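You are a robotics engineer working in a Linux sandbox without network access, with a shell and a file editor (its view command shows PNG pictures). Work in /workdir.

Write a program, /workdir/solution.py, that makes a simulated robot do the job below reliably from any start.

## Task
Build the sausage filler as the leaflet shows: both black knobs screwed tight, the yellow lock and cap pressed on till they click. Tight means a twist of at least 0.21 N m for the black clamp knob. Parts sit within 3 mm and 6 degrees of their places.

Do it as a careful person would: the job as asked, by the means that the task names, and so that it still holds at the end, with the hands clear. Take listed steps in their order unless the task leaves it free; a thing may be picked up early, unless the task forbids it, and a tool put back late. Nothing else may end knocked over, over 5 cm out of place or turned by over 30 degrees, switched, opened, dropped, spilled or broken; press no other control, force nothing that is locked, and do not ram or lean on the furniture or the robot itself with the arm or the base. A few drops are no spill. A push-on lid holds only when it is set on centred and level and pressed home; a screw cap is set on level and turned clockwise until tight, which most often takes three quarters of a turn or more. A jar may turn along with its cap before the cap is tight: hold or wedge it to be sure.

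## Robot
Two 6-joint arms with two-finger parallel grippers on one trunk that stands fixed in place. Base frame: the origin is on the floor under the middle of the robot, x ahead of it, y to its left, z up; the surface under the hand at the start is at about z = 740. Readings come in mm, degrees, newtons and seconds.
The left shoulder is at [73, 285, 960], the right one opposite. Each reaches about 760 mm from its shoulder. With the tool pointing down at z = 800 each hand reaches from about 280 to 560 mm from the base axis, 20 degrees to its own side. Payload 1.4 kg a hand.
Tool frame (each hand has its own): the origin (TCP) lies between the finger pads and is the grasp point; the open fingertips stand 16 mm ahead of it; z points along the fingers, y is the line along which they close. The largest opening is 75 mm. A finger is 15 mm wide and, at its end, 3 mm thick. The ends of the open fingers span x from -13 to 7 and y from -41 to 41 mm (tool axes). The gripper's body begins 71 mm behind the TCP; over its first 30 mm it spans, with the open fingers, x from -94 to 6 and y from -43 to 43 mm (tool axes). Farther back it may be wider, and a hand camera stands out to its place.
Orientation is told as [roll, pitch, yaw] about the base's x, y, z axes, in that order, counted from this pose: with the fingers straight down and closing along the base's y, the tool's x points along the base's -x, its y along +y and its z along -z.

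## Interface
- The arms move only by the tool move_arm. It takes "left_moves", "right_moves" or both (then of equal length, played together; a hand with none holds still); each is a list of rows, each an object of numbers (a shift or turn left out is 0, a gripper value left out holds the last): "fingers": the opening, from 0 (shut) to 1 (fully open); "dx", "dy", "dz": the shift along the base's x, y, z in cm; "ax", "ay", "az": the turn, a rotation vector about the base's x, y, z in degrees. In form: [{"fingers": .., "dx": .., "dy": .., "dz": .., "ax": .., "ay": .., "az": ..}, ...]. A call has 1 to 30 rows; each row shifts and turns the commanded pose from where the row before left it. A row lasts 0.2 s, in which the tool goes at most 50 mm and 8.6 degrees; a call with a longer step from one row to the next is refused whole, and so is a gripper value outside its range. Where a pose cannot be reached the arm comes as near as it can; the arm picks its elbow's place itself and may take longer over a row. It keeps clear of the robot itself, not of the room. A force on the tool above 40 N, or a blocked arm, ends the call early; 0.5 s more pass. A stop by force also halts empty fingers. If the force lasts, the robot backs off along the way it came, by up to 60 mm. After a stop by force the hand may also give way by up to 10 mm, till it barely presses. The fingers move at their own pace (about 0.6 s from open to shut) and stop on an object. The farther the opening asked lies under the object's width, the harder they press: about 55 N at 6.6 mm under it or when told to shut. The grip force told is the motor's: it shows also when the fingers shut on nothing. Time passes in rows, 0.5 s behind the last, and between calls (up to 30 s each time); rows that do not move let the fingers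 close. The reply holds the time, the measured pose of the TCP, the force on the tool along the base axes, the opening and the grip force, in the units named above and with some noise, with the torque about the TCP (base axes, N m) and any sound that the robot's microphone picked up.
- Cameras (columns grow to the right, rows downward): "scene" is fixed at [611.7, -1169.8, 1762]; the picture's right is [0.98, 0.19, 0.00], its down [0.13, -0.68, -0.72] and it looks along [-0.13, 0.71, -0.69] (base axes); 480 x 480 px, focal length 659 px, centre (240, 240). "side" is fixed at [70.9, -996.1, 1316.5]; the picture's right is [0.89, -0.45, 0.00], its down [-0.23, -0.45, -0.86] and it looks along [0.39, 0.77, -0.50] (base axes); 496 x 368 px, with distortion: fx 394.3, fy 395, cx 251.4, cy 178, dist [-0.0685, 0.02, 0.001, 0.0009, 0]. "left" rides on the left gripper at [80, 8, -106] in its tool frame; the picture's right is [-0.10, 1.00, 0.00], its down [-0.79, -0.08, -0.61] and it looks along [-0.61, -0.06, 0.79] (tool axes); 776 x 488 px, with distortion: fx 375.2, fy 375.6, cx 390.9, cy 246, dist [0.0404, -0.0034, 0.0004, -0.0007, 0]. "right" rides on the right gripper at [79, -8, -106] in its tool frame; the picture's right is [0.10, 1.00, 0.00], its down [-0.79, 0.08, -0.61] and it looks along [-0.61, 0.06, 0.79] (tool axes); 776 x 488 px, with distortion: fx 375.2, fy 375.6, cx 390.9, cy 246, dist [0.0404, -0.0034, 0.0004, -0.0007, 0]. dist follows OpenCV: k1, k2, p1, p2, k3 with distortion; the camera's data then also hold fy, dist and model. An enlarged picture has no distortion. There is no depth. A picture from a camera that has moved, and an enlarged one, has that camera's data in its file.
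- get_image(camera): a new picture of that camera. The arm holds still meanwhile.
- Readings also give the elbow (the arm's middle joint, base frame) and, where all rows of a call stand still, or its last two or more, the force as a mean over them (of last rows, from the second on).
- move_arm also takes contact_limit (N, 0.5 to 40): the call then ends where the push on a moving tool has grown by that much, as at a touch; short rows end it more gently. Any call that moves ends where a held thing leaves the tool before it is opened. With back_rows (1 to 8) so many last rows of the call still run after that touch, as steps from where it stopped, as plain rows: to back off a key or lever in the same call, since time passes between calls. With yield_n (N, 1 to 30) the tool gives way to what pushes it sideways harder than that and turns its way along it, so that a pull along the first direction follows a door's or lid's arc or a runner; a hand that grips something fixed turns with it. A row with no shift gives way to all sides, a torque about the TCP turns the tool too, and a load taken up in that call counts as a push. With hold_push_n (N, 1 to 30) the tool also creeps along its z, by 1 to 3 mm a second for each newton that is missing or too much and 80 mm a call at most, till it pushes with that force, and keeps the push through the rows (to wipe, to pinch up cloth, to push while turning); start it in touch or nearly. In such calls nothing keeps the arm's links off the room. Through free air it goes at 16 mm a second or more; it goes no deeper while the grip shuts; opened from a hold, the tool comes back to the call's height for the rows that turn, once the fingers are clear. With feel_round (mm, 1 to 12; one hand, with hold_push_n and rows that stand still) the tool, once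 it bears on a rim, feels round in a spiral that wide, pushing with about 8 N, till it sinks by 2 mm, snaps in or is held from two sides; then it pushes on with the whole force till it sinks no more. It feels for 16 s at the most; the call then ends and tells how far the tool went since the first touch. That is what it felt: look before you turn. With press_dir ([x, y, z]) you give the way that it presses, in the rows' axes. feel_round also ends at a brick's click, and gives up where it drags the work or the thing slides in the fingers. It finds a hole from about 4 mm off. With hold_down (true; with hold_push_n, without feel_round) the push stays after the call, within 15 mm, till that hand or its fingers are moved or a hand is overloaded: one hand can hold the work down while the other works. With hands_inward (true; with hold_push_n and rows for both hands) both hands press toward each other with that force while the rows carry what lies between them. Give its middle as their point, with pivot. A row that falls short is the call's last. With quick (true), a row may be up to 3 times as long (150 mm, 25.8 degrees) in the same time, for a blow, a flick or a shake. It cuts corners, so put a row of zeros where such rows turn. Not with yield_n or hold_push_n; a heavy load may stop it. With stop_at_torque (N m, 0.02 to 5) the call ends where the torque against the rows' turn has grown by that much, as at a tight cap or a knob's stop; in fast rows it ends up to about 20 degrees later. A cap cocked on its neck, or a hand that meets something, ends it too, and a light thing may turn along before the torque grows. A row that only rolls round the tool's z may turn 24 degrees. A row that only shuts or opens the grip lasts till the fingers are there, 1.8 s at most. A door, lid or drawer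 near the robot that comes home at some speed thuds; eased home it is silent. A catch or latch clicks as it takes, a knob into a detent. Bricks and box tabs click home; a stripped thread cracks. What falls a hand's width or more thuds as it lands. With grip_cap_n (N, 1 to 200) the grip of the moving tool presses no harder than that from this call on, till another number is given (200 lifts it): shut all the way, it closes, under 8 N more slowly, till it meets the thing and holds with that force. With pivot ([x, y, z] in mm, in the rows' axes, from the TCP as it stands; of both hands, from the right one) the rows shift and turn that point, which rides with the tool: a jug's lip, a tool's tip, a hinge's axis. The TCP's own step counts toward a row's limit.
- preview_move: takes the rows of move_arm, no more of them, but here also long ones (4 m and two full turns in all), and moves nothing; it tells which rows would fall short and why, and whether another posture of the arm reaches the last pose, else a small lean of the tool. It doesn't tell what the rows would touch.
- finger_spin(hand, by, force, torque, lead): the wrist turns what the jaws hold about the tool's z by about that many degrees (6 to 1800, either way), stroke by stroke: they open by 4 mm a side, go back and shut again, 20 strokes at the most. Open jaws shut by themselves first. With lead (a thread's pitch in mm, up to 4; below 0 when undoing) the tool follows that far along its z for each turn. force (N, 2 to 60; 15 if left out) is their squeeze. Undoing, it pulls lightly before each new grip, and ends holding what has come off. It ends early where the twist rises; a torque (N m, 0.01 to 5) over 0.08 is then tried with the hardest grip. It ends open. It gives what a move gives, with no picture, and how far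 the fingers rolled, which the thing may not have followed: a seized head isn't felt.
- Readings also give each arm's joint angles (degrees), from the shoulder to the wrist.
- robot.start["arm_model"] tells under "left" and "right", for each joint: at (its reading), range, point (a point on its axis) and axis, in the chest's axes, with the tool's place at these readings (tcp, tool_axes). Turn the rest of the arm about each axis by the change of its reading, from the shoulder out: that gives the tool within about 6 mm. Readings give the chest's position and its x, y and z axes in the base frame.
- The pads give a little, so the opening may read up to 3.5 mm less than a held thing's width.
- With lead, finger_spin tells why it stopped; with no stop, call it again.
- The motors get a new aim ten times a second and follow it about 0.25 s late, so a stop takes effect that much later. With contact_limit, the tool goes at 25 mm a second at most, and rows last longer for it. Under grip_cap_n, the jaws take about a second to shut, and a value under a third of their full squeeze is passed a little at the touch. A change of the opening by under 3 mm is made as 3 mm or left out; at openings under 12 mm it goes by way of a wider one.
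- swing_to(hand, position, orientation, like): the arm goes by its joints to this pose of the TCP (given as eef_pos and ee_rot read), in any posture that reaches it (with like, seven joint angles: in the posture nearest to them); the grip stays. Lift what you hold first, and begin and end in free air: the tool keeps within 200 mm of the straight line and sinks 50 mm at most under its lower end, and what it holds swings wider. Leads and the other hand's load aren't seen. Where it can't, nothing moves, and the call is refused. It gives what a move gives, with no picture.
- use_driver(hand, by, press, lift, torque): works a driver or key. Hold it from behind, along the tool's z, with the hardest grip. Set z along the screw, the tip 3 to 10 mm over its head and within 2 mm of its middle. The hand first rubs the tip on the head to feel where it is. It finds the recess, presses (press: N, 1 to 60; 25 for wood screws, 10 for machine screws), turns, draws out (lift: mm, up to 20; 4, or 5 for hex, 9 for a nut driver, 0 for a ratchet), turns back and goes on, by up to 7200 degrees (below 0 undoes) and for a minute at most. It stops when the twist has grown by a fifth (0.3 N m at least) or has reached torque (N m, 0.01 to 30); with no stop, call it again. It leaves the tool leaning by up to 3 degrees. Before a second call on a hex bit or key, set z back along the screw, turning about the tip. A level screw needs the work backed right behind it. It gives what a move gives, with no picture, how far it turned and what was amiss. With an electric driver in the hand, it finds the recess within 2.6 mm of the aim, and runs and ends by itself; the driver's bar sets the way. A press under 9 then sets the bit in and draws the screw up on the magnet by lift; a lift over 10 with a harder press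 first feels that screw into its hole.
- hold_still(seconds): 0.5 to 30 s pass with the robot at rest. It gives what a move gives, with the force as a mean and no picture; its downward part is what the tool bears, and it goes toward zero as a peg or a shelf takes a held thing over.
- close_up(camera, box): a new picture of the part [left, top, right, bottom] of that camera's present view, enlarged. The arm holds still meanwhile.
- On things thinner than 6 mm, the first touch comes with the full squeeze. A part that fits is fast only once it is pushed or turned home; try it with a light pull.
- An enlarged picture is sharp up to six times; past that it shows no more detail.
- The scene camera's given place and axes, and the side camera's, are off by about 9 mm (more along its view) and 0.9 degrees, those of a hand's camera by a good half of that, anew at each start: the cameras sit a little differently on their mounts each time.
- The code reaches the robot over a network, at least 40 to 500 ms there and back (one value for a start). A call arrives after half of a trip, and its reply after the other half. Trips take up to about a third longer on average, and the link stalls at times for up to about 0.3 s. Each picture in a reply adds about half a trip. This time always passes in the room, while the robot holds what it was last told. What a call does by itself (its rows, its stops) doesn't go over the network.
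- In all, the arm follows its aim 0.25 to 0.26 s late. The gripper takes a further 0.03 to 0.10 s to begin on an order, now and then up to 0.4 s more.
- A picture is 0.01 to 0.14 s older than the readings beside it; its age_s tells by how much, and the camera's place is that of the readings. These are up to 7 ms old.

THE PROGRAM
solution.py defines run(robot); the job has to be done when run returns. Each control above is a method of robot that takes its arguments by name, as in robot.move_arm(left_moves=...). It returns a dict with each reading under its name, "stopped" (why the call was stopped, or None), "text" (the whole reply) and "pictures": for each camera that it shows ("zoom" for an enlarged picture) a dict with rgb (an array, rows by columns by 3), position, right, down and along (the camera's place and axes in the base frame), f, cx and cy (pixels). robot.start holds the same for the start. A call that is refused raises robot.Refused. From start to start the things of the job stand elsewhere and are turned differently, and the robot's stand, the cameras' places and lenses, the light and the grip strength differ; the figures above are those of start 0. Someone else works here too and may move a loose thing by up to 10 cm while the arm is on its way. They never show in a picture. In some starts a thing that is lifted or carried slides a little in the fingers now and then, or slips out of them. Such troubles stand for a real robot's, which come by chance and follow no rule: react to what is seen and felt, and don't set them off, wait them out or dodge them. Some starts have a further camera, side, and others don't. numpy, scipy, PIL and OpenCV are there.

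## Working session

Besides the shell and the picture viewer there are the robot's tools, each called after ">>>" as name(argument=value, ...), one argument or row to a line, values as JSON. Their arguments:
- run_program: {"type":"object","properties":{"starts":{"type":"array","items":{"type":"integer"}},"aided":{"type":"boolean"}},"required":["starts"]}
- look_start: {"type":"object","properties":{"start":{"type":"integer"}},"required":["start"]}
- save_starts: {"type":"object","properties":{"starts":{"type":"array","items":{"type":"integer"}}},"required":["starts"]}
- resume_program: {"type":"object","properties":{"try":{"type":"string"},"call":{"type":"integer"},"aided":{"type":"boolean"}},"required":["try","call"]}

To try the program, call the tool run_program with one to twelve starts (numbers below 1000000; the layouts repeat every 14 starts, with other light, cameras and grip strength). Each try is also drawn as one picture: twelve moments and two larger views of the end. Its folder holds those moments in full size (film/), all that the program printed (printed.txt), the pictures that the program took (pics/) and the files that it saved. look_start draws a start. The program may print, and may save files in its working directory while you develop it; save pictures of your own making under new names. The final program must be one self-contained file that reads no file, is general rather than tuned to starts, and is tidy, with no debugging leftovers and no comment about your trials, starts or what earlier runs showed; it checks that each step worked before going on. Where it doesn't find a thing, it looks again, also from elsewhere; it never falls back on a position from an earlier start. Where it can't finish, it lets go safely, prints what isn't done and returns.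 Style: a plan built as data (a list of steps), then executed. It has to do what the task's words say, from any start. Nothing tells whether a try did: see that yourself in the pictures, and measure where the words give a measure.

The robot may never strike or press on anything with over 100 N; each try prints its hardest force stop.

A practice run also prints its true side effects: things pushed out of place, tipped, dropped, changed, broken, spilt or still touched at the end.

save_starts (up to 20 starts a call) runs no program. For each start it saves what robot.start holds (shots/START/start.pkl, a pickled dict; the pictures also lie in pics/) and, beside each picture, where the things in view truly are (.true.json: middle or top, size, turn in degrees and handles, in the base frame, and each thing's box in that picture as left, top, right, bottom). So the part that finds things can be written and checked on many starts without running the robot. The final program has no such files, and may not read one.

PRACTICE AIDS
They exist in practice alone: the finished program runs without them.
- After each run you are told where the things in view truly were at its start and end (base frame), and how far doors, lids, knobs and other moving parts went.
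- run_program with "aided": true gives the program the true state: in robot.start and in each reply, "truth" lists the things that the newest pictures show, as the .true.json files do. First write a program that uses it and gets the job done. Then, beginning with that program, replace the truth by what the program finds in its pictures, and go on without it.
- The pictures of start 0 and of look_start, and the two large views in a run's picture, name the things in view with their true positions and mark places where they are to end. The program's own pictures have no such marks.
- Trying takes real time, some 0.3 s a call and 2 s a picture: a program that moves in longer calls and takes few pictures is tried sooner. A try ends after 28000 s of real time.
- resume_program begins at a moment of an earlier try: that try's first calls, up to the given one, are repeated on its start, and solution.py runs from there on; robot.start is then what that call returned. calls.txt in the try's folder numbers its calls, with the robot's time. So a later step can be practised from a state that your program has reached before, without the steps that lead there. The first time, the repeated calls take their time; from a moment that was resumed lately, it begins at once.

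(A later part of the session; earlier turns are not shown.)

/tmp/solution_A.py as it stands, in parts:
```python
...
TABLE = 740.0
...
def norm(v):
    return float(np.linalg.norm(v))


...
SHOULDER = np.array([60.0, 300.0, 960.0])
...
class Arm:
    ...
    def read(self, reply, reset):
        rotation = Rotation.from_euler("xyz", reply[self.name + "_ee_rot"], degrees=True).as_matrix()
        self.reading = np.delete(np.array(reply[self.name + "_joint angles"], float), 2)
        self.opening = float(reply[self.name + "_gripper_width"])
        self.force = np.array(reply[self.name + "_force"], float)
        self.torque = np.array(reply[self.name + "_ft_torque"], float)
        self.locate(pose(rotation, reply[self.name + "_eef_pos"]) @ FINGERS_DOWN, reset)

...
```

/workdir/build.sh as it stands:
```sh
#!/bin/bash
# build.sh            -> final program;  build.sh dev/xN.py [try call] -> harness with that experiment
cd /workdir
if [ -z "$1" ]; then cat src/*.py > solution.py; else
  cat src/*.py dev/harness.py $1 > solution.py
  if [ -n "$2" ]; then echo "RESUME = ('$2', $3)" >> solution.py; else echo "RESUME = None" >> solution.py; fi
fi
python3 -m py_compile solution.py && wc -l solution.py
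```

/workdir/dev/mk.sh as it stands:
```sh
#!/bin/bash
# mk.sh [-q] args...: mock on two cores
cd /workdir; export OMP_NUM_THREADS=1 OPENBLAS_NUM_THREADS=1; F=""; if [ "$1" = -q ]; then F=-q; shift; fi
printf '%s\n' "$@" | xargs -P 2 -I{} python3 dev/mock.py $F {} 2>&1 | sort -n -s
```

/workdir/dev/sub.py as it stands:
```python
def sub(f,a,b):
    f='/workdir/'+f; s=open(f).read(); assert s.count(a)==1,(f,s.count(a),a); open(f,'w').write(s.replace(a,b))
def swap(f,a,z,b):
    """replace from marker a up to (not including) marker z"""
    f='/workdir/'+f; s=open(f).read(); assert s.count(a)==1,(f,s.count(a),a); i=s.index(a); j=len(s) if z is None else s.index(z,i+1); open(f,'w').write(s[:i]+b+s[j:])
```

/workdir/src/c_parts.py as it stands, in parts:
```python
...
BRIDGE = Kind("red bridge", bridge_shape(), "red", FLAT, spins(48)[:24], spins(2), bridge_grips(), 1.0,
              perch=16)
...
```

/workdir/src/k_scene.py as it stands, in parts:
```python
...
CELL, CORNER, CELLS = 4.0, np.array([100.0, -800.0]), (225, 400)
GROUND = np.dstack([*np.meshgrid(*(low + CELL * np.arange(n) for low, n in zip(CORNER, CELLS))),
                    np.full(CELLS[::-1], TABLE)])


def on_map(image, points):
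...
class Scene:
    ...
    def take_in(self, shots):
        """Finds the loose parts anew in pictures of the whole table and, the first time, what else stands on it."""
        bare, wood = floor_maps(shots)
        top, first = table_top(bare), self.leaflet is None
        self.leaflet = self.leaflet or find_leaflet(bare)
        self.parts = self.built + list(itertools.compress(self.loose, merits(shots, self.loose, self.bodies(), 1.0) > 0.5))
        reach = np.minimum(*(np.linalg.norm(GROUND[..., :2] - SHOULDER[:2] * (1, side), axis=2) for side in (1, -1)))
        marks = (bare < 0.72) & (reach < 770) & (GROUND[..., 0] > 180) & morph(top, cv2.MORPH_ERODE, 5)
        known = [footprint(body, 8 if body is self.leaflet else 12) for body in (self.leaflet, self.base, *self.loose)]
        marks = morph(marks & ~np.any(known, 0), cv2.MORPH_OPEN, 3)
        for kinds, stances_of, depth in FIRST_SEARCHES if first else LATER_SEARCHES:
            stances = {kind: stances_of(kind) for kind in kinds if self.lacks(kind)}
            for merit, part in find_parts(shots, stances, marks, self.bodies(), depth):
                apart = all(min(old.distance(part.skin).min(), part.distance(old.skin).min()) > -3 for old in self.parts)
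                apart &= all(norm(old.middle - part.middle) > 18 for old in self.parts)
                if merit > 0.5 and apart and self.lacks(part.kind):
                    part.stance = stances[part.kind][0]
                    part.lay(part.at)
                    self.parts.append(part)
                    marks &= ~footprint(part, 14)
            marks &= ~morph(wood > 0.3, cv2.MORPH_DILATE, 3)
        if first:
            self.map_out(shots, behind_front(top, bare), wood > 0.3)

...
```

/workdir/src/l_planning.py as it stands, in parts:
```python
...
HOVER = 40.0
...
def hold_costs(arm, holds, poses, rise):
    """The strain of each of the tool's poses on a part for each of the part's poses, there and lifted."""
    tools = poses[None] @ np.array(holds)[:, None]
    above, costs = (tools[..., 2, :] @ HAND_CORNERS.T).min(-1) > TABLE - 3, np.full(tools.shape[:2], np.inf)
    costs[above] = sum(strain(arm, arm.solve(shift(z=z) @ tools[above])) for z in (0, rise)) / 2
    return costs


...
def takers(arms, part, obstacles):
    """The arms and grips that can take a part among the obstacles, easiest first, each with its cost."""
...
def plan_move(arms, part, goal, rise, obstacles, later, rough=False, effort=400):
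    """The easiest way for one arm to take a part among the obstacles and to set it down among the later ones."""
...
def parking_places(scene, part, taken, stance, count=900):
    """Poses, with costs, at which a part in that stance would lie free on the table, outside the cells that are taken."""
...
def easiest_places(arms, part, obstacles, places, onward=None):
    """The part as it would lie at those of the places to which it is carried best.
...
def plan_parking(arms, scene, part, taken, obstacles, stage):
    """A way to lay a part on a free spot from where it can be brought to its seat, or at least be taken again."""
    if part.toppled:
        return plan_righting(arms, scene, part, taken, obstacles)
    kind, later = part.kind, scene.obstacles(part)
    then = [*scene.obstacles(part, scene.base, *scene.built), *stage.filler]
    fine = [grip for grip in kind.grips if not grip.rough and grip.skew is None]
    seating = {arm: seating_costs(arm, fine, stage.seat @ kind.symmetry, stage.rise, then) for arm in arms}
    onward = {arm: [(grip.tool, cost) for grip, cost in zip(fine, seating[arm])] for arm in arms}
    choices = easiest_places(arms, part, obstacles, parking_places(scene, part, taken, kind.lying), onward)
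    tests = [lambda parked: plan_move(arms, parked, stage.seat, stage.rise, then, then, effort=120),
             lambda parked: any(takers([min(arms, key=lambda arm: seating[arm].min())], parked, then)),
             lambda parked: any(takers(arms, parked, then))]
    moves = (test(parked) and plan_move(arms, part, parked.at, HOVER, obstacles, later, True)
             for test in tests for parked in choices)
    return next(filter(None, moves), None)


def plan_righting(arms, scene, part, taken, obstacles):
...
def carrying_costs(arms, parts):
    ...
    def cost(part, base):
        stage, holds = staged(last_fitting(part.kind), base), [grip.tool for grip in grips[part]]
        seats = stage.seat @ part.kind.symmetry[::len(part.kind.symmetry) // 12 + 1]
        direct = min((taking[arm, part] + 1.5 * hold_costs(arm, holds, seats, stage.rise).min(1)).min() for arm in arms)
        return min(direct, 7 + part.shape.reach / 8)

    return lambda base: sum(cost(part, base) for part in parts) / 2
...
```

```bash
cd /workdir; export OMP_NUM_THREADS=1 OPENBLAS_NUM_THREADS=1; cat > /tmp/e3.py <<'EOF'
exec(open('/workdir/dev/sub.py').read())
sub('src/k_scene.py','''                    np.full(CELLS[::-1], TABLE)])
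''','''                    np.full(CELLS[::-1], TABLE)])
FROM_SHOULDERS = np.array([np.linalg.norm(GROUND[..., :2] - SHOULDER[:2] * (1, side), axis=2) for side in (1, -1)])
''')
sub('src/k_scene.py','''        reach = np.minimum(*(np.linalg.norm(GROUND[..., :2] - SHOULDER[:2] * (1, side), axis=2) for side in (1, -1)))
        marks = (bare < 0.72) & (reach < 770) &''','''        marks = (bare < 0.72) & (FROM_SHOULDERS.min(0) < 770) &''')
swap('src/l_planning.py','''    onward = {arm: [(grip.tool, cost) for grip, cost in zip(fine, seating[arm])] for arm in arms}''','''    return next(filter(None, moves), None)

''','''    best = min(arms, key=lambda arm: seating[arm].min())

    @functools.cache
    def choices(handing_over):
        places = parking_places(scene, part, taken | handing_over & (FROM_SHOULDERS.max(0) > 690), kind.lying)
        onward = {arm: [(grip.tool, cost) for grip, cost in zip(fine, seating[arm]) if arm is best or not handing_over]
                  for arm in arms}
        return easiest_places(arms, part, obstacles, places, onward)

    tests = [lambda parked: plan_move(arms, parked, stage.seat, stage.rise, then, then, effort=120),
             lambda parked: any(takers([best], parked, then)), lambda parked: any(takers(arms, parked, then))]
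    moves = (test(parked) and plan_move(arms, part, parked.at, HOVER, obstacles, later, True)
             for test in tests for handing_over in (False, True) for parked in choices(handing_over))
''')
EOF
python3 /tmp/e3.py; grep -n "^def plan_parking" -A28 src/l_planning.py; time dev/mk.sh 4:-1 4:-4 4:-5 4:-3 | cut -c1-700
```

```text
322:def plan_parking(arms, scene, part, taken, obstacles, stage):
323-    """A way to lay a part on a free spot from where it can be brought to its seat, or at least be taken again."""
324-    if part.toppled:
325-        return plan_righting(arms, scene, part, taken, obstacles)
326-    kind, later = part.kind, scene.obstacles(part)
327-    then = [*scene.obstacles(part, scene.base, *scene.built), *stage.filler]
328-    fine = [grip for grip in kind.grips if not grip.rough and grip.skew is None]
329-    seating = {arm: seating_costs(arm, fine, stage.seat @ kind.symmetry, stage.rise, then) for arm in arms}
330-    best = min(arms, key=lambda arm: seating[arm].min())
331-
332-    @functools.cache
333-    def choices(handing_over):
334-        places = parking_places(scene, part, taken | handing_over & (FROM_SHOULDERS.max(0) > 690), kind.lying)
335-        onward = {arm: [(grip.tool, cost) for grip, cost in zip(fine, seating[arm]) if arm is best or not handing_over]
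336-                  for arm in arms}
337-        return easiest_places(arms, part, obstacles, places, onward)
338-
339-    tests = [lambda parked: plan_move(arms, parked, stage.seat, stage.rise, then, then, effort=120),
340-             lambda parked: any(takers([best], parked, then)), lambda parked: any(takers(arms, parked, then))]
341-    moves = (test(parked) and plan_move(arms, part, parked.at, HOVER, obstacles, later, True)
342-             for test in tests for handing_over in (False, True) for parked in choices(handing_over))
343-    return next(filter(None, moves), None)
344-
345-
346-def plan_righting(arms, scene, part, taken, obstacles):
347-    """A way to turn a fallen part towards its own stance, or else to lay it where that can be done.
348-
349-    A small part is let go as soon as it is sure to tip on by itself.
350-    """
4:-1 FAIL fit part (red bridge) cpu 48 sim 902: park knob(l 1.4), park lock(r 3.2), park nozzle(l 1.6), park washer(l 1.4), park washer(r 1.2), pull l 260, @(435,82|-20), nozzle l3>10 c2.6, lock r26>64 c3.8, ring l34>34 c2.2, barrel l26>26 c2.8, piston l53>53 c5.8, park bridge(r 8.1), park bridge(r 1.5), park bridge(r 1.4), park bridge(r 1.5), park bridge(r 1.4), park bridge(r 1.5), park bridge(r 1.6), park bridge(r 1.7), !! THE RED BRIDGE CANNOT BE TAKEN., park bridge(r 1.8), park bridge(r 1.5), park bridge(r 1.4), park bridge(r 1.3), park bridge(r 1.4), park bridge(r 1.6), park bridge(r 1.5), !! THE RED BRIDGE CANNOT BE TAKEN.
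4:-4 FAIL fit part (red bridge) cpu 51 sim 911: park knob(l 1.4), park lock(r 3.3), park nozzle(l 1.8), park washer(l 1.9), park washer(r 1.2), pull l 262, @(427,80|-24), nozzle l3>10 c2.7, lock r26>64 c3.5, ring l34>34 c2.3, barrel l26>26 c2.8, piston l53>53 c5.7, park bridge(r 7.7), park bridge(r 1.6), park bridge(r 1.7), park bridge(r 1.4), park bridge(r 1.2), park bridge(r 1.5), park bridge(r 1.6), park bridge(r 1.5), park bridge(r 1.3), park bridge(r 1.5), !! THE RED BRIDGE CANNOT BE TAKEN., park bridge(r 1.6), park bridge(r 1.5), park bridge(r 1.6), park bridge(r 1.5), park bridge(r 1.4), park bridge(r 1.5), park bridge(r 1.7), park bridge(r 1.6), !! THE RED BRIDGE CANNOT BE TAKEN.
4:-3 OK cpu 47 sim 898: park knob(l 1.4), park lock(r 3.3), park nozzle(l 1.7), park washer(l 1.9), park cap(r 1.4), pull l 228, @(468,47|-25), pull r 82, @(425,101|-1), nozzle l3>10 c2.4, lock r26>64 c5.4, ring l34>34 c1.9, barrel l26>26 c2.7, piston l53>53 c6.3, bridge r53>53 c11.4, washer l26>26 c2.3, washer l18>18 c1.6, knob l26>26 c2.2, turn l135, knob r34>34 c2.8, turn l195, wheel r41>41 c5.1, cap l26>26 c2.2
4:-5 FAIL fit part (red bridge) cpu 55 sim 963: park knob(l 1.4), park lock(r 3.1), park nozzle(l 1.7), park washer(l 1.9), park washer(r 1.2), pull l 261, @(442,93|-19), park cap(l 2.0), pull r 29, @(432,86|-16), nozzle l3>10 c2.6, lock r26>64 c4.3, ring l34>34 c2.1, barrel l26>26 c2.8, piston l53>53 c5.8, park bridge(r 7.8), park bridge(r 1.5), park bridge(r 1.6), park bridge(r 1.5), park bridge(r 1.6), park bridge(r 1.5), !! THE RED BRIDGE CANNOT BE TAKEN., park bridge(r 1.4), park bridge(r 1.5), park bridge(r 1.7), park bridge(r 1.6), park bridge(r 1.5), park bridge(r 1.6), park bridge(r 1.5), park bridge(r 1.3), !! THE RED BRIDGE CANNOT BE TAKEN.
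real	1m53.327s
user	3m19.458s
sys	0m3.998s
```

```bash
cd /workdir; export OMP_NUM_THREADS=1 OPENBLAS_NUM_THREADS=1; cat > /tmp/e4.py <<'EOF'
exec(open('/workdir/dev/sub.py').read())
sub('src/l_planning.py','''        direct = min((taking[arm, part] + 1.5 * hold_costs(arm, holds, seats, stage.rise).min(1)).min() for arm in arms)
        return min(direct, 7 + part.shape.reach / 8)
''','''        ways = [(taking[arm, part], 1.5 * hold_costs(arm, holds, seats, stage.rise).min(1)) for arm in arms]
        too_long_to_hand_over = part.kind is BRIDGE and min(a.min() + b.min() for a, b in ways) > 20
        return min(*((a + b).min() for a, b in ways), 7 + part.shape.reach / 8 + 20 * too_long_to_hand_over)
''')
EOF
python3 /tmp/e4.py; time dev/mk.sh 4:-1 4:-4 4:-5 4:-3 4:-6 4:-7 | cut -c1-500
```

```text
4:-1 OK cpu 47 sim 928: park knob(l 1.4), park lock(r 2.9), park nozzle(l 1.5), park washer(l 1.4), park cap(r 1.4), park washer(r 1.2), pull l 273, @(428,56|-14), nozzle l3>10 c2.6, lock r26>64 c4.7, ring l34>34 c2.1, barrel l26>26 c2.8, piston l53>53 c6.1, bridge r47>47 c11.5, washer l34>34 c2.7, washer r26>26 c2.2, knob l34>34 c2.7, turn l115, knob r26>26 c2.5, turn l195, wheel r34>34 c4.4, cap r34>34 c3.0
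4:-4 OK cpu 48 sim 911: park knob(l 1.5), park lock(r 3.1), park nozzle(l 1.4), park washer(l 1.4), park cap(r 1.4), park washer(r 1.3), pull l 274, @(421,55|-19), nozzle l3>10 c2.5, lock r26>64 c4.0, ring l34>34 c2.1, barrel l26>26 c2.8, piston l53>53 c5.9, bridge r53>53 c12.4, washer l26>26 c2.6, washer r26>26 c2.3, knob l26>26 c2.7, turn l125, knob r26>26 c2.5, turn l195, wheel r34>34 c4.3, cap l26>26 c2.7
4:-5 OK cpu 49 sim 931: park knob(l 1.4), park cap(r 1.4), park lock(r 3.0), park nozzle(l 1.6), park washer(l 1.4), park washer(r 1.2), pull l 147, @(545,65|-38), pull l 135, @(433,68|-18), nozzle l3>10 c2.7, lock r26>64 c4.5, ring l34>34 c2.2, barrel l26>26 c2.8, piston l53>53 c5.9, bridge r53>53 c16.9, washer l34>34 c2.6, washer l26>26 c2.4, knob l34>34 c2.7, turn l115, knob r34>34 c2.8, turn l195, wheel r34>34 c4.7, cap r41>41 c3.3
4:-3 OK cpu 47 sim 898: park knob(l 1.4), park lock(r 3.3), park nozzle(l 1.7), park washer(l 1.9), park cap(r 1.4), pull l 228, @(468,47|-25), pull r 82, @(425,101|-1), nozzle l3>10 c2.4, lock r26>64 c5.4, ring l34>34 c1.9, barrel l26>26 c2.7, piston l53>53 c6.3, bridge r53>53 c11.4, washer l26>26 c2.3, washer l18>18 c1.6, knob l26>26 c2.2, turn l135, knob r34>34 c2.8, turn l195, wheel r41>41 c5.1, cap l26>26 c2.2
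4:-6 OK cpu 44 sim 907: park knob(l 1.4), park lock(r 3.1), park nozzle(l 1.6), park washer(l 1.5), park cap(r 1.4), pull l 222, @(479,41|-29), pull r 116, @(420,123|-4), nozzle l3>10 c2.2, lock r26>64 c5.2, ring l34>34 c1.9, barrel l26>26 c2.6, piston l53>53 c6.0, bridge r53>53 c15.3, washer l26>26 c2.2, washer l18>18 c1.6, knob l26>26 c2.0, turn l135, knob r34>34 c3.1, turn l195, wheel r41>41 c5.4, cap l26>26 c2.1
4:-7 OK cpu 47 sim 912: park knob(l 1.4), park lock(r 3.0), park nozzle(l 1.6), park washer(l 1.7), park cap(r 1.4), park washer(r 1.2), pull l 273, @(416,58|-20), nozzle l3>10 c2.5, lock r26>64 c4.0, ring l34>34 c2.1, barrel l26>26 c2.8, piston l53>53 c5.8, bridge r53>53 c13.2, washer l26>26 c2.6, washer r26>26 c2.2, knob l26>26 c2.5, turn l115, knob r26>26 c2.5, turn l195, wheel r34>34 c4.3, cap l26>26 c2.5
real	2m47.316s
user	4m36.505s
sys	0m7.944s
```

```bash
cd /workdir; time FALL=2 dev/mk.sh -q 0 2 7 9 | cut -c1-400; ./build.sh; python3 -m pyflakes solution.py 2>&1 | head
```

```text
0 OK cpu 44 sim 984: @(404,-78|-32), 9 parks
2 OK cpu 47 sim 1101: 12 parks
7 FAIL fit part (piston) cpu 28 sim 412: @(480,-114|171), @(441,-168|142), !! THE PISTON CANNOT BE MOVED., 3 parks
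9 OK cpu 41 sim 1149: @(635,-83|-73), @(430,-137|-1), 13 parks
3108 solution.py
python3.13: No module named pyflakes
real	1m38.984s
user	2m39.690s
sys	0m2.457s
```

>>> run_program(
  starts=[82,83,84,85,86,87,88,89,90,91,92,93],
)

```text
start 82: the program ran to its end; ended at 2160 s after 1050 calls; force stops 0; side effects: none; picture: runs/051_start82/film.png
truly, at the start (base frame, mm): sausage filler base middle [515.0, -150.0, 841.0], turned -90.0 degrees; filling nozzle middle [713.0, -99.0, 753.0], turned 99.0 degrees; blue sealing ring middle [414.0, 255.0, 756.0], turned -68.0 degrees; filler barrel middle [363.0, -158.0, 795.0], turned -177.0 degrees; piston middle [597.0, 29.0, 829.0], turned 157.0 degrees; red bridge middle [564.0, -402.0, 761.0], turned -86.0 degrees; nylon washer middle [348.0, -46.0, 742.0], turned 108.0 degrees; nylon washer middle [327.0, -505.0, 742.0], turned 58.0 degrees; hand wheel middle [363.0, -552.0, 747.0], turned 58.0 degrees; yellow nozzle lock middle [685.0, 146.0, 746.0], turned -19.0 degrees; black clamp knob middle [451.0, -312.0, 748.0], turned -161.0 degrees; black clamp knob middle [576.0, -595.0, 748.0], turned -179.0 degrees; yellow spindle cap middle [564.0, -283.0, 748.0], turned 61.0 degrees; lock rest middle [390.0, 110.0, 746.0], turned -90.0 degrees; nozzle rest middle [430.0, 20.0, 748.0], turned -90.0 degrees; washer rest middle [390.0, -340.0, 747.0], turned -90.0 degrees
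truly, at the end (base frame, mm): sausage filler base middle [425.0, -171.0, 841.0], turned -36.0 degrees; filling nozzle middle [368.0, -249.0, 773.0], turned -36.0 degrees; blue sealing ring middle [428.0, -167.0, 797.0], turned -135.0 degrees; filler barrel middle [427.0, -167.0, 854.0], turned -166.0 degrees; piston middle [427.0, -167.0, 888.0], turned 144.0 degrees; red bridge middle [426.0, -167.0, 914.0], turned -36.0 degrees; nylon washer middle [368.0, -125.0, 921.0], turned 89.0 degrees; nylon washer middle [485.0, -210.0, 921.0], turned 104.0 degrees; hand wheel middle [427.0, -168.0, 959.0], turned 144.0 degrees; yellow nozzle lock middle [393.0, -215.0, 807.0], turned 143.0 degrees; black clamp knob middle [486.0, -209.0, 932.0], turned -165.0 degrees; black clamp knob middle [369.0, -125.0, 932.0], turned -138.0 degrees; yellow spindle cap middle [427.0, -167.0, 975.0], turned 70.0 degrees; washer rest middle [390.0, -340.0, 747.0], turned -90.0 degrees; seal board middle [419.0, 260.0, 747.0], turned -69.0 degrees
The sausage filler is built.

start 83: the program ran to its end; ended at 1233 s after 612 calls; force stops 0; side effects: none; picture: runs/051_start83/film.png
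truly, at the start (base frame, mm): sausage filler base middle [562.0, -69.0, 841.0], turned 94.0 degrees; filling nozzle middle [362.0, 196.0, 753.0], turned 5.0 degrees; blue sealing ring middle [455.0, 337.0, 756.0], turned -93.0 degrees; filler barrel middle [597.0, 124.0, 795.0], turned -174.0 degrees; piston middle [661.0, 364.0, 829.0], turned -123.0 degrees; red bridge middle [612.0, -291.0, 761.0], turned -95.0 degrees; nylon washer middle [443.0, -116.0, 742.0], turned 148.0 degrees; nylon washer middle [345.0, -299.0, 742.0], turned 159.0 degrees; hand wheel middle [529.0, -462.0, 747.0], turned 54.0 degrees; yellow nozzle lock middle [554.0, 408.0, 746.0], turned 162.0 degrees; black clamp knob middle [451.0, -333.0, 748.0], turned -92.0 degrees; black clamp knob middle [382.0, -74.0, 748.0], turned -112.0 degrees; yellow spindle cap middle [370.0, -413.0, 748.0], turned -57.0 degrees; washer rest middle [440.0, -240.0, 747.0], turned -90.0 degrees; lock rest middle [440.0, 210.0, 746.0], turned -90.0 degrees; nozzle rest middle [480.0, 120.0, 748.0], turned -90.0 degrees
truly, at the end (base frame, mm): sausage filler base middle [441.0, -89.0, 841.0], turned 25.0 degrees; filling nozzle middle [482.0, -177.0, 773.0], turned 25.0 degrees; blue sealing ring middle [439.0, -85.0, 797.0], turned -105.0 degrees; filler barrel middle [439.0, -85.0, 854.0], turned 147.0 degrees; piston middle [658.0, 112.0, 764.0], turned 159.0 degrees; red bridge middle [612.0, -291.0, 761.0], turned -95.0 degrees; nylon washer middle [346.0, -241.0, 742.0], turned 126.0 degrees; nylon washer middle [345.0, -299.0, 742.0], turned 159.0 degrees; hand wheel middle [529.0, -462.0, 747.0], turned 54.0 degrees; yellow nozzle lock middle [464.0, -138.0, 807.0], turned 24.0 degrees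; black clamp knob middle [451.0, -333.0, 748.0], turned -92.0 degrees; black clamp knob middle [383.0, -501.0, 748.0], turned -177.0 degrees; yellow spindle cap middle [370.0, -413.0, 748.0], turned -57.0 degrees; seal board middle [460.0, 348.0, 747.0], turned -93.0 degrees; washer rest middle [428.0, -249.0, 747.0], turned -75.0 degrees; lock rest middle [440.0, 210.0, 746.0], turned -90.0 degrees
Setback: the blue ring has slipped from the fingers.
Setback: the piston has slipped from the fingers.
Setback: the piston cannot be moved.
Setback: the piston cannot be moved.
Setback: the piston cannot be moved.
Setback: the piston cannot be moved.
Setback: the piston cannot be moved.
Setback: the piston cannot be moved.
Setback: the piston cannot be moved.
Not done: fit part (piston), fit part (red bridge), fit part (washer), fit part (washer), fit part (black knob), tighten (black knob), fit part (black knob), tighten (black knob), fit part (hand wheel), fit part (yellow cap), press (yellow cap), rest

start 84: the program ran to its end; ended at 1969 s after 944 calls; force stops 0; side effects: none; picture: runs/051_start84/film.png
truly, at the start (base frame, mm): sausage filler base middle [525.0, -126.0, 841.0], turned -24.0 degrees; filling nozzle middle [523.0, 26.0, 753.0], turned -100.0 degrees; blue sealing ring middle [420.0, 264.0, 756.0], turned -80.0 degrees; filler barrel middle [641.0, 125.0, 795.0], turned 160.0 degrees; piston middle [631.0, 299.0, 829.0], turned 65.0 degrees; red bridge middle [580.0, -393.0, 761.0], turned -79.0 degrees; nylon washer middle [453.0, -368.0, 742.0], turned 61.0 degrees; nylon washer middle [318.0, -423.0, 742.0], turned 117.0 degrees; hand wheel middle [402.0, -561.0, 747.0], turned 2.0 degrees; yellow nozzle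 lock middle [297.0, -84.0, 746.0], turned 175.0 degrees; black clamp knob middle [373.0, -207.0, 748.0], turned 1.0 degrees; black clamp knob middle [638.0, -260.0, 748.0], turned -173.0 degrees; yellow spindle cap middle [344.0, -153.0, 748.0], turned -119.0 degrees; washer rest middle [390.0, -290.0, 747.0], turned -90.0 degrees; nozzle rest middle [430.0, 70.0, 748.0], turned -90.0 degrees; lock rest middle [390.0, 160.0, 746.0], turned -90.0 degrees
truly, at the end (base frame, mm): sausage filler base middle [401.0, -78.0, 841.0], turned -34.0 degrees; filling nozzle middle [346.0, -158.0, 773.0], turned -34.0 degrees; blue sealing ring middle [404.0, -73.0, 797.0], turned -142.0 degrees; filler barrel middle [403.0, -73.0, 854.0], turned 122.0 degrees; piston middle [404.0, -73.0, 888.0], turned 57.0 degrees; red bridge middle [402.0, -73.0, 914.0], turned -35.0 degrees; nylon washer middle [462.0, -114.0, 921.0], turned 93.0 degrees; nylon washer middle [343.0, -33.0, 921.0], turned -163.0 degrees; hand wheel middle [404.0, -73.0, 959.0], turned 56.0 degrees; yellow nozzle lock middle [370.0, -122.0, 807.0], turned 146.0 degrees; black clamp knob middle [463.0, -114.0, 932.0], turned 2.0 degrees; black clamp knob middle [344.0, -33.0, 932.0], turned -148.0 degrees; yellow spindle cap middle [404.0, -73.0, 975.0], turned -125.0 degrees; washer rest middle [390.0, -290.0, 747.0], turned -90.0 degrees; seal board middle [424.0, 270.0, 747.0], turned -81.0 degrees; lock rest middle [390.0, 160.0, 746.0], turned -90.0 degrees
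The sausage filler is built.

start 85: the program ran to its end; ended at 1990 s after 993 calls; force stops 0; side effects: none; picture: runs/051_start85/film.png
truly, at the start (base frame, mm): sausage filler base middle [628.0, 18.0, 841.0], turned 117.0 degrees; filling nozzle middle [362.0, 250.0, 753.0], turned -151.0 degrees; blue sealing ring middle [472.0, 436.0, 756.0], turned -92.0 degrees; filler barrel middle [711.0, 269.0, 795.0], turned -87.0 degrees; piston middle [603.0, 468.0, 829.0], turned 171.0 degrees; red bridge middle [690.0, -201.0, 761.0], turned -94.0 degrees; nylon washer middle [390.0, -120.0, 742.0], turned 51.0 degrees; nylon washer middle [349.0, -279.0, 742.0], turned -119.0 degrees; hand wheel middle [462.0, -336.0, 747.0], turned -156.0 degrees; yellow nozzle lock middle [385.0, 143.0, 746.0], turned 2.0 degrees; black clamp knob middle [409.0, -39.0, 748.0], turned -16.0 degrees; black clamp knob middle [517.0, -130.0, 748.0], turned 10.0 degrees; yellow spindle cap middle [524.0, -224.0, 748.0], turned -111.0 degrees; nozzle rest middle [480.0, 220.0, 748.0], turned -90.0 degrees; lock rest middle [440.0, 310.0, 746.0], turned -90.0 degrees; washer rest middle [440.0, -140.0, 747.0], turned -90.0 degrees
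truly, at the end (base frame, mm): sausage filler base middle [422.0, 66.0, 841.0], turned 5.0 degrees; filling nozzle middle [430.0, -30.0, 773.0], turned 5.0 degrees; blue sealing ring middle [421.0, 71.0, 797.0], turned -145.0 degrees; filler barrel middle [421.0, 71.0, 854.0], turned -126.0 degrees; piston middle [422.0, 71.0, 888.0], turned 95.0 degrees; red bridge middle [422.0, 72.0, 914.0], turned -175.0 degrees; nylon washer middle [494.0, 77.0, 921.0], turned 41.0 degrees; nylon washer middle [350.0, 64.0, 921.0], turned -62.0 degrees; hand wheel middle [422.0, 71.0, 959.0], turned -85.0 degrees; yellow nozzle lock middle [427.0, 12.0, 807.0], turned 5.0 degrees; black clamp knob middle [493.0, 77.0, 932.0], turned -7.0 degrees; black clamp knob middle [349.0, 64.0, 932.0], turned 31.0 degrees; yellow spindle cap middle [422.0, 71.0, 975.0], turned -74.0 degrees; seal board middle [471.0, 443.0, 747.0], turned -91.0 degrees; lock rest middle [440.0, 310.0, 746.0], turned -90.0 degrees
The sausage filler is built.

start 86: the program ran to its end; ended at 2091 s after 963 calls; force stops 0; side effects: none; picture: runs/051_start86/film.png
truly, at the start (base frame, mm): sausage filler base middle [399.0, -200.0, 841.0], turned 6.0 degrees; filling nozzle middle [223.0, -71.0, 753.0], turned -180.0 degrees; blue sealing ring middle [434.0, 220.0, 756.0], turned -61.0 degrees; filler barrel middle [675.0, -46.0, 795.0], turned 122.0 degrees; piston middle [571.0, 132.0, 829.0], turned 86.0 degrees; red bridge middle [438.0, -487.0, 761.0], turned -120.0 degrees; nylon washer middle [456.0, -364.0, 742.0], turned -70.0 degrees; nylon washer middle [222.0, -260.0, 742.0], turned -176.0 degrees; hand wheel middle [297.0, -608.0, 747.0], turned 117.0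 degrees; yellow nozzle lock middle [379.0, 97.0, 746.0], turned 86.0 degrees; black clamp knob middle [209.0, -207.0, 748.0], turned -174.0 degrees; black clamp knob middle [561.0, -263.0, 748.0], turned -161.0 degrees; yellow spindle cap middle [526.0, -366.0, 748.0], turned -60.0 degrees; lock rest middle [290.0, 60.0, 746.0], turned -90.0 degrees; nozzle rest middle [330.0, -30.0, 748.0], turned -90.0 degrees; washer rest middle [290.0, -390.0, 747.0], turned -90.0 degrees
truly, at the end (base frame, mm): sausage filler base middle [399.0, -200.0, 841.0], turned 6.0 degrees; filling nozzle middle [409.0, -296.0, 773.0], turned 6.0 degrees; blue sealing ring middle [398.0, -195.0, 797.0], turned -99.0 degrees; filler barrel middle [398.0, -195.0, 854.0], turned 138.0 degrees; piston middle [399.0, -196.0, 888.0], turned 97.0 degrees; red bridge middle [399.0, -195.0, 914.0], turned -174.0 degrees; nylon washer middle [470.0, -187.0, 921.0], turned -36.0 degrees; nylon washer middle [327.0, -203.0, 921.0], turned -157.0 degrees; hand wheel middle [399.0, -196.0, 959.0], turned -174.0 degrees; yellow nozzle lock middle [405.0, -253.0, 807.0], turned -174.0 degrees; black clamp knob middle [327.0, -202.0, 932.0], turned 114.0 degrees; black clamp knob middle [470.0, -187.0, 932.0], turned -179.0 degrees; yellow spindle cap middle [399.0, -196.0, 975.0], turned -26.0 degrees; washer rest middle [290.0, -390.0, 747.0], turned -90.0 degrees; bridge rest middle [438.0, -487.0, 748.0], turned -120.0 degrees; seal board middle [434.0, 226.0, 747.0], turned -61.0 degrees
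The sausage filler is built.

start 87: the program ran to its end; ended at 2065 s after 962 calls; force stops 0; side effects: none; picture: runs/051_start87/film.png
truly, at the start (base frame, mm): sausage filler base middle [385.0, -169.0, 841.0], turned -104.0 degrees; filling nozzle middle [314.0, 267.0, 753.0], turned -23.0 degrees; blue sealing ring middle [416.0, 243.0, 756.0], turned -92.0 degrees; filler barrel middle [506.0, 56.0, 795.0], turned -116.0 degrees; piston middle [601.0, -206.0, 829.0], turned -39.0 degrees; red bridge middle [531.0, -411.0, 761.0], turned -95.0 degrees; nylon washer middle [261.0, -321.0, 742.0], turned -47.0 degrees; nylon washer middle [352.0, -494.0, 742.0], turned -95.0 degrees; hand wheel middle [475.0, -564.0, 747.0], turned 86.0 degrees; yellow nozzle lock middle [644.0, 170.0, 746.0], turned -9.0 degrees; black clamp knob middle [257.0, -181.0, 748.0], turned -107.0 degrees; black clamp knob middle [636.0, -338.0, 748.0], turned -21.0 degrees; yellow spindle cap middle [355.0, -419.0, 748.0], turned 120.0 degrees; washer rest middle [340.0, -340.0, 747.0], turned -90.0 degrees; lock rest middle [340.0, 110.0, 746.0], turned -90.0 degrees; nozzle rest middle [380.0, 20.0, 748.0], turned -90.0 degrees
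truly, at the end (base frame, mm): sausage filler base middle [427.0, -142.0, 841.0], turned -93.0 degrees; filling nozzle middle [330.0, -137.0, 773.0], turned -93.0 degrees; blue sealing ring middle [432.0, -142.0, 797.0], turned -125.0 degrees; filler barrel middle [432.0, -143.0, 854.0], turned -148.0 degrees; piston middle [432.0, -144.0, 888.0], turned -3.0 degrees; red bridge middle [432.0, -143.0, 914.0], turned 87.0 degrees; nylon washer middle [436.0, -71.0, 921.0], turned 52.0 degrees; nylon washer middle [428.0, -214.0, 921.0], turned -56.0 degrees; hand wheel middle [433.0, -144.0, 959.0], turned 87.0 degrees; yellow nozzle lock middle [373.0, -139.0, 807.0], turned 87.0 degrees; black clamp knob middle [427.0, -215.0, 932.0], turned -164.0 degrees; black clamp knob middle [436.0, -71.0, 932.0], turned -3.0 degrees; yellow spindle cap middle [432.0, -144.0, 975.0], turned 162.0 degrees; washer rest middle [340.0, -340.0, 747.0], turned -90.0 degrees; seal board middle [419.0, 236.0, 747.0], turned -91.0 degrees; bridge rest middle [531.0, -411.0, 748.0], turned -95.0 degrees
The sausage filler is built.

start 88: the program ran to its end; ended at 2442 s after 1008 calls; force stops 0; side effects: none; picture: runs/051_start88/film.png
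truly, at the start (base frame, mm): sausage filler base middle [633.0, 46.0, 841.0], turned -81.0 degrees; filling nozzle middle [372.0, 139.0, 753.0], turned 28.0 degrees; blue sealing ring middle [429.0, 407.0, 756.0], turned -89.0 degrees; filler barrel middle [629.0, 332.0, 795.0], turned 14.0 degrees; piston middle [695.0, 490.0, 829.0], turned 23.0 degrees; red bridge middle [631.0, -174.0, 761.0], turned -72.0 degrees; nylon washer middle [369.0, -46.0, 742.0], turned -31.0 degrees; nylon washer middle [420.0, 37.0, 742.0], turned -162.0 degrees; hand wheel middle [414.0, -331.0, 747.0], turned 141.0 degrees; yellow nozzle lock middle [480.0, 20.0, 746.0], turned 71.0 degrees; black clamp knob middle [465.0, 103.0, 748.0], turned 175.0 degrees; black clamp knob middle [501.0, -204.0, 748.0], turned 2.0 degrees; yellow spindle cap middle [422.0, -45.0, 748.0], turned -37.0 degrees; washer rest middle [440.0, -140.0, 747.0], turned -90.0 degrees; nozzle rest middle [480.0, 220.0, 748.0], turned -90.0 degrees; lock rest middle [440.0, 310.0, 746.0], turned -90.0 degrees
truly, at the end (base frame, mm): sausage filler base middle [361.0, 97.0, 841.0], turned 67.0 degrees; filling nozzle middle [449.0, 59.0, 773.0], turned 67.0 degrees; blue sealing ring middle [356.0, 99.0, 797.0], turned -169.0 degrees; filler barrel middle [356.0, 100.0, 854.0], turned 5.0 degrees; piston middle [356.0, 99.0, 888.0], turned -23.0 degrees; red bridge middle [357.0, 100.0, 914.0], turned 67.0 degrees; nylon washer middle [328.0, 33.0, 921.0], turned -22.0 degrees; nylon washer middle [385.0, 166.0, 921.0], turned -153.0 degrees; hand wheel middle [356.0, 99.0, 959.0], turned 157.0 degrees; yellow nozzle lock middle [410.0, 76.0, 807.0], turned 67.0 degrees; black clamp knob middle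 [384.0, 165.0, 932.0], turned 172.0 degrees; black clamp knob middle [328.0, 33.0, 932.0], turned 18.0 degrees; yellow spindle cap middle [356.0, 99.0, 975.0], turned -18.0 degrees; seal board middle [431.0, 417.0, 747.0], turned -74.0 degrees; lock rest middle [439.0, 316.0, 746.0], turned -89.0 degrees; nozzle rest middle [457.0, 259.0, 748.0], turned -89.0 degrees
Setback: the barrel is not where it was.
The sausage filler is built.

start 89: the program ran to its end; ended at 2555 s after 1156 calls; force stops 0; side effects: none; picture: runs/051_start89/film.png
truly, at the start (base frame, mm): sausage filler base middle [538.0, 209.0, 841.0], turned -137.0 degrees; filling nozzle middle [397.0, 20.0, 753.0], turned 82.0 degrees; blue sealing ring middle [246.0, 312.0, 756.0], turned -47.0 degrees; filler barrel middle [454.0, 382.0, 795.0], turned -108.0 degrees; piston middle [277.0, 468.0, 829.0], turned -9.0 degrees; red bridge middle [605.0, -39.0, 761.0], turned -23.0 degrees; nylon washer middle [464.0, -83.0, 742.0], turned -53.0 degrees; nylon washer middle [654.0, -292.0, 751.0], turned -75.0 degrees; hand wheel middle [612.0, -270.0, 747.0], turned -62.0 degrees; yellow nozzle lock middle [348.0, -65.0, 746.0], turned -178.0 degrees; black clamp knob middle [229.0, 74.0, 748.0], turned -92.0 degrees; black clamp knob middle [473.0, 84.0, 748.0], turned -107.0 degrees; yellow spindle cap middle [707.0, 66.0, 748.0], turned 44.0 degrees; lock rest middle [233.0, 177.0, 746.0], turned -45.0 degrees; nozzle rest middle [325.0, 141.0, 748.0], turned -45.0 degrees; seal board middle [246.0, 312.0, 747.0], turned -47.0 degrees
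truly, at the end (base frame, mm): sausage filler base middle [438.0, 271.0, 841.0], turned -39.0 degrees; filling nozzle middle [378.0, 195.0, 773.0], turned -39.0 degrees; blue sealing ring middle [442.0, 274.0, 797.0], turned 49.0 degrees; filler barrel middle [442.0, 275.0, 854.0], turned -115.0 degrees; piston middle [441.0, 275.0, 888.0], turned -39.0 degrees; red bridge middle [442.0, 275.0, 914.0], turned -38.0 degrees; nylon washer middle [499.0, 230.0, 921.0], turned -16.0 degrees; nylon washer middle [654.0, -292.0, 751.0], turned -75.0 degrees; hand wheel middle [612.0, -270.0, 747.0], turned -62.0 degrees; yellow nozzle lock middle [405.0, 229.0, 807.0], turned 142.0 degrees; black clamp knob middle [229.0, 74.0, 748.0], turned -92.0 degrees; black clamp knob middle [473.0, 84.0, 748.0], turned -107.0 degrees; yellow spindle cap middle [707.0, 66.0, 748.0], turned 44.0 degrees; seal board middle [243.0, 310.0, 747.0], turned -47.0 degrees; lock rest middle [233.0, 177.0, 746.0], turned -45.0 degrees; nozzle rest middle [325.0, 141.0, 748.0], turned -45.0 degrees
Setback: the fingers missed the rod.
Setback: the washer is not where it was.
Setback: the washer is not where it was.
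Setback: the washer cannot be moved.
solution.py:1490: RuntimeWarning: Mean of empty slice.
  apart = [0.5 + 0.9 * marks[footprint(part, 8)].mean() if part.toppled else 1 for part in kept]
  ret = ret.dtype.type(ret / rcount)
Setback: the washer is not where it was.
Setback: the washer is not to be seen on its seat.
Setback: the fingers missed the washer.
Setback: the fingers missed the washer.
Setback: the fingers missed the washer.
Setback: the washer cannot be moved.
Not done: fit part (washer), fit part (black knob), tighten (black knob), fit part (black knob), tighten (black knob), fit part (hand wheel), fit part (yellow cap), press (yellow cap), rest

start 90: the program ran to its end; ended at 2227 s after 1079 calls; force stops 0; side effects: none; picture: runs/051_start90/film.png
truly, at the start (base frame, mm): sausage filler base middle [577.0, -36.0, 841.0], turned 105.0 degrees; filling nozzle middle [304.0, -78.0, 753.0], turned 175.0 degrees; blue sealing ring middle [344.0, 358.0, 756.0], turned -107.0 degrees; filler barrel middle [586.0, 172.0, 795.0], turned -57.0 degrees; piston middle [529.0, 322.0, 829.0], turned -133.0 degrees; red bridge middle [572.0, -250.0, 761.0], turned -103.0 degrees; nylon washer middle [320.0, 13.0, 746.0], turned 7.0 degrees; nylon washer middle [440.0, -92.0, 742.0], turned -21.0 degrees; hand wheel middle [369.0, -391.0, 747.0], turned -180.0 degrees; yellow nozzle lock middle [423.0, 220.0, 746.0], turned -128.0 degrees; black clamp knob middle [478.0, -283.0, 748.0], turned 123.0 degrees; black clamp knob middle [417.0, -40.0, 748.0], turned -69.0 degrees; yellow spindle cap middle [515.0, -463.0, 748.0], turned -138.0 degrees; washer rest middle [340.0, -240.0, 747.0], turned -90.0 degrees; lock rest middle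 [340.0, 210.0, 746.0], turned -90.0 degrees; nozzle rest middle [329.0, 45.0, 748.0], turned -107.0 degrees
truly, at the end (base frame, mm): sausage filler base middle [414.0, -85.0, 841.0], turned 21.0 degrees; filling nozzle middle [448.0, -176.0, 773.0], turned 21.0 degrees; blue sealing ring middle [412.0, -81.0, 797.0], turned -131.0 degrees; filler barrel middle [411.0, -81.0, 854.0], turned -95.0 degrees; piston middle [412.0, -81.0, 888.0], turned -160.0 degrees; red bridge middle [411.0, -81.0, 914.0], turned -159.0 degrees; nylon washer middle [345.0, -106.0, 921.0], turned -13.0 degrees; nylon washer middle [480.0, -55.0, 921.0], turned -29.0 degrees; hand wheel middle [412.0, -81.0, 959.0], turned -159.0 degrees; yellow nozzle lock middle [433.0, -136.0, 807.0], turned 20.0 degrees; black clamp knob middle [345.0, -106.0, 932.0], turned 150.0 degrees; black clamp knob middle [479.0, -55.0, 932.0], turned -80.0 degrees; yellow spindle cap middle [412.0, -81.0, 975.0], turned -86.0 degrees; seal board middle [346.0, 366.0, 747.0], turned -107.0 degrees; washer rest middle [340.0, -240.0, 747.0], turned -90.0 degrees; lock rest middle [340.0, 210.0, 746.0], turned -90.0 degrees
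Setback: the base is not where it was.
Setback: the base is not where it was.
The sausage filler is built.

start 91: the program ran to its end; ended at 2195 s after 1080 calls; force stops 0; side effects: none; picture: runs/051_start91/film.png
truly, at the start (base frame, mm): sausage filler base middle [472.0, -152.0, 841.0], turned -169.0 degrees; filling nozzle middle [627.0, 202.0, 753.0], turned -56.0 degrees; blue sealing ring middle [420.0, 210.0, 756.0], turned -90.0 degrees; filler barrel middle [717.0, -98.0, 795.0], turned -141.0 degrees; piston middle [733.0, 66.0, 829.0], turned -169.0 degrees; red bridge middle [552.0, -345.0, 761.0], turned -91.0 degrees; nylon washer middle [378.0, -499.0, 742.0], turned -166.0 degrees; nylon washer middle [598.0, -631.0, 742.0], turned -103.0 degrees; hand wheel middle [512.0, -507.0, 747.0], turned 92.0 degrees; yellow nozzle lock middle [355.0, 19.0, 746.0], turned 3.0 degrees; black clamp knob middle [640.0, -285.0, 748.0], turned -176.0 degrees; black clamp knob middle [732.0, -233.0, 748.0], turned 148.0 degrees; yellow spindle cap middle [357.0, -314.0, 748.0], turned -162.0 degrees; nozzle rest middle [480.0, 20.0, 748.0], turned -90.0 degrees; lock rest middle [440.0, 110.0, 746.0], turned -90.0 degrees; seal board middle [420.0, 210.0, 747.0], turned -90.0 degrees
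truly, at the end (base frame, mm): sausage filler base middle [448.0, -135.0, 841.0], turned 144.0 degrees; filling nozzle middle [505.0, -56.0, 773.0], turned 144.0 degrees; blue sealing ring middle [446.0, -139.0, 797.0], turned -126.0 degrees; filler barrel middle [444.0, -139.0, 854.0], turned -126.0 degrees; piston middle [444.0, -140.0, 888.0], turned 144.0 degrees; red bridge middle [444.0, -139.0, 914.0], turned -36.0 degrees; nylon washer middle [386.0, -97.0, 921.0], turned -97.0 degrees; nylon washer middle [503.0, -180.0, 921.0], turned -42.0 degrees; hand wheel middle [444.0, -140.0, 959.0], turned 144.0 degrees; yellow nozzle lock middle [480.0, -91.0, 807.0], turned 143.0 degrees; black clamp knob middle [504.0, -181.0, 932.0], turned -177.0 degrees; black clamp knob middle [387.0, -96.0, 932.0], turned -146.0 degrees; yellow spindle cap middle [444.0, -140.0, 975.0], turned -134.0 degrees; washer rest middle [440.0, -340.0, 747.0], turned -90.0 degrees; seal board middle [423.0, 205.0, 747.0], turned -89.0 degrees; bridge rest middle [551.0, -345.0, 748.0], turned -91.0 degrees
The sausage filler is built.

start 92: the program ran to its end; ended at 2080 s after 1034 calls; force stops 0; side effects: none; picture: runs/051_start92/film.png
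truly, at the start (base frame, mm): sausage filler base middle [532.0, -52.0, 841.0], turned 114.0 degrees; filling nozzle middle [357.0, -88.0, 753.0], turned 135.0 degrees; blue sealing ring middle [363.0, 319.0, 756.0], turned -94.0 degrees; filler barrel middle [723.0, 117.0, 795.0], turned 129.0 degrees; piston middle [525.0, 323.0, 829.0], turned -74.0 degrees; red bridge middle [503.0, -338.0, 761.0], turned -93.0 degrees; nylon washer middle [280.0, -36.0, 742.0], turned -109.0 degrees; nylon washer middle [370.0, 3.0, 742.0], turned -152.0 degrees; hand wheel middle [300.0, -469.0, 747.0], turned -148.0 degrees; yellow nozzle lock middle [236.0, -105.0, 746.0], turned -86.0 degrees; black clamp knob middle [248.0, -207.0, 748.0], turned 2.0 degrees; black clamp knob middle [387.0, -373.0, 748.0], turned -171.0 degrees; yellow spindle cap middle [599.0, -259.0, 748.0], turned -20.0 degrees; washer rest middle [340.0, -240.0, 747.0], turned -90.0 degrees; nozzle rest middle [380.0, 120.0, 748.0], turned -90.0 degrees; lock rest middle [340.0, 210.0, 746.0], turned -90.0 degrees
truly, at the end (base frame, mm): sausage filler base middle [404.0, -78.0, 841.0], turned 37.0 degrees; filling nozzle middle [462.0, -155.0, 773.0], turned 37.0 degrees; blue sealing ring middle [400.0, -74.0, 797.0], turned -117.0 degrees; filler barrel middle [401.0, -73.0, 854.0], turned 90.0 degrees; piston middle [402.0, -74.0, 888.0], turned -141.0 degrees; red bridge middle [401.0, -75.0, 914.0], turned 37.0 degrees; nylon washer middle [344.0, -118.0, 921.0], turned -120.0 degrees; nylon washer middle [459.0, -31.0, 921.0], turned -165.0 degrees; hand wheel middle [402.0, -74.0, 959.0], turned -51.0 degrees; yellow nozzle lock middle [437.0, -121.0, 807.0], turned 37.0 degrees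; black clamp knob middle [344.0, -118.0, 932.0], turned -44.0 degrees; black clamp knob middle [458.0, -31.0, 932.0], turned -127.0 degrees; yellow spindle cap middle [402.0, -74.0, 975.0], turned 18.0 degrees; seal board middle [367.0, 326.0, 747.0], turned -95.0 degrees; washer rest middle [340.0, -240.0, 747.0], turned -90.0 degrees; lock rest middle [340.0, 210.0, 746.0], turned -90.0 degrees
The sausage filler is built.

start 93: the program ran to its end; ended at 2541 s after 1265 calls; force stops 0; side effects: none; picture: runs/051_start93/film.png
truly, at the start (base frame, mm): sausage filler base middle [637.0, 7.0, 841.0], turned -83.0 degrees; filling nozzle middle [542.0, -178.0, 753.0], turned -54.0 degrees; blue sealing ring middle [481.0, 302.0, 756.0], turned -104.0 degrees; filler barrel middle [680.0, -190.0, 795.0], turned 45.0 degrees; piston middle [605.0, 266.0, 829.0], turned 9.0 degrees; red bridge middle [628.0, -384.0, 761.0], turned -84.0 degrees; nylon washer middle [459.0, -52.0, 742.0], turned 57.0 degrees; nylon washer middle [533.0, -257.0, 742.0], turned 20.0 degrees; hand wheel middle [437.0, -536.0, 747.0], turned -142.0 degrees; yellow nozzle lock middle [385.0, -35.0, 746.0], turned 134.0 degrees; black clamp knob middle [553.0, -338.0, 748.0], turned -172.0 degrees; black clamp knob middle [419.0, -111.0, 748.0], turned -148.0 degrees; yellow spindle cap middle [402.0, -173.0, 748.0], turned 173.0 degrees; lock rest middle [440.0, 160.0, 746.0], turned -90.0 degrees; nozzle rest middle [480.0, 70.0, 748.0], turned -90.0 degrees; washer rest middle [440.0, -290.0, 747.0], turned -90.0 degrees
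truly, at the end (base frame, mm): sausage filler base middle [438.0, -102.0, 841.0], turned 17.0 degrees; filling nozzle middle [466.0, -194.0, 773.0], turned 17.0 degrees; blue sealing ring middle [436.0, -97.0, 797.0], turned -130.0 degrees; filler barrel middle [437.0, -97.0, 854.0], turned 77.0 degrees; piston middle [437.0, -96.0, 888.0], turned -71.0 degrees; red bridge middle [436.0, -97.0, 914.0], turned 17.0 degrees; nylon washer middle [504.0, -76.0, 921.0], turned 55.0 degrees; nylon washer middle [367.0, -118.0, 921.0], turned 54.0 degrees; hand wheel middle [437.0, -96.0, 959.0], turned -72.0 degrees; yellow nozzle lock middle [454.0, -153.0, 807.0], turned -163.0 degrees; black clamp knob middle [367.0, -118.0, 932.0], turned -164.0 degrees; black clamp knob middle [505.0, -76.0, 932.0], turned -155.0 degrees; yellow spindle cap middle [437.0, -96.0, 975.0], turned -170.0 degrees; washer rest middle [440.0, -290.0, 747.0], turned -90.0 degrees; seal board middle [483.0, 310.0, 747.0], turned -104.0 degrees
The sausage filler is built.
```

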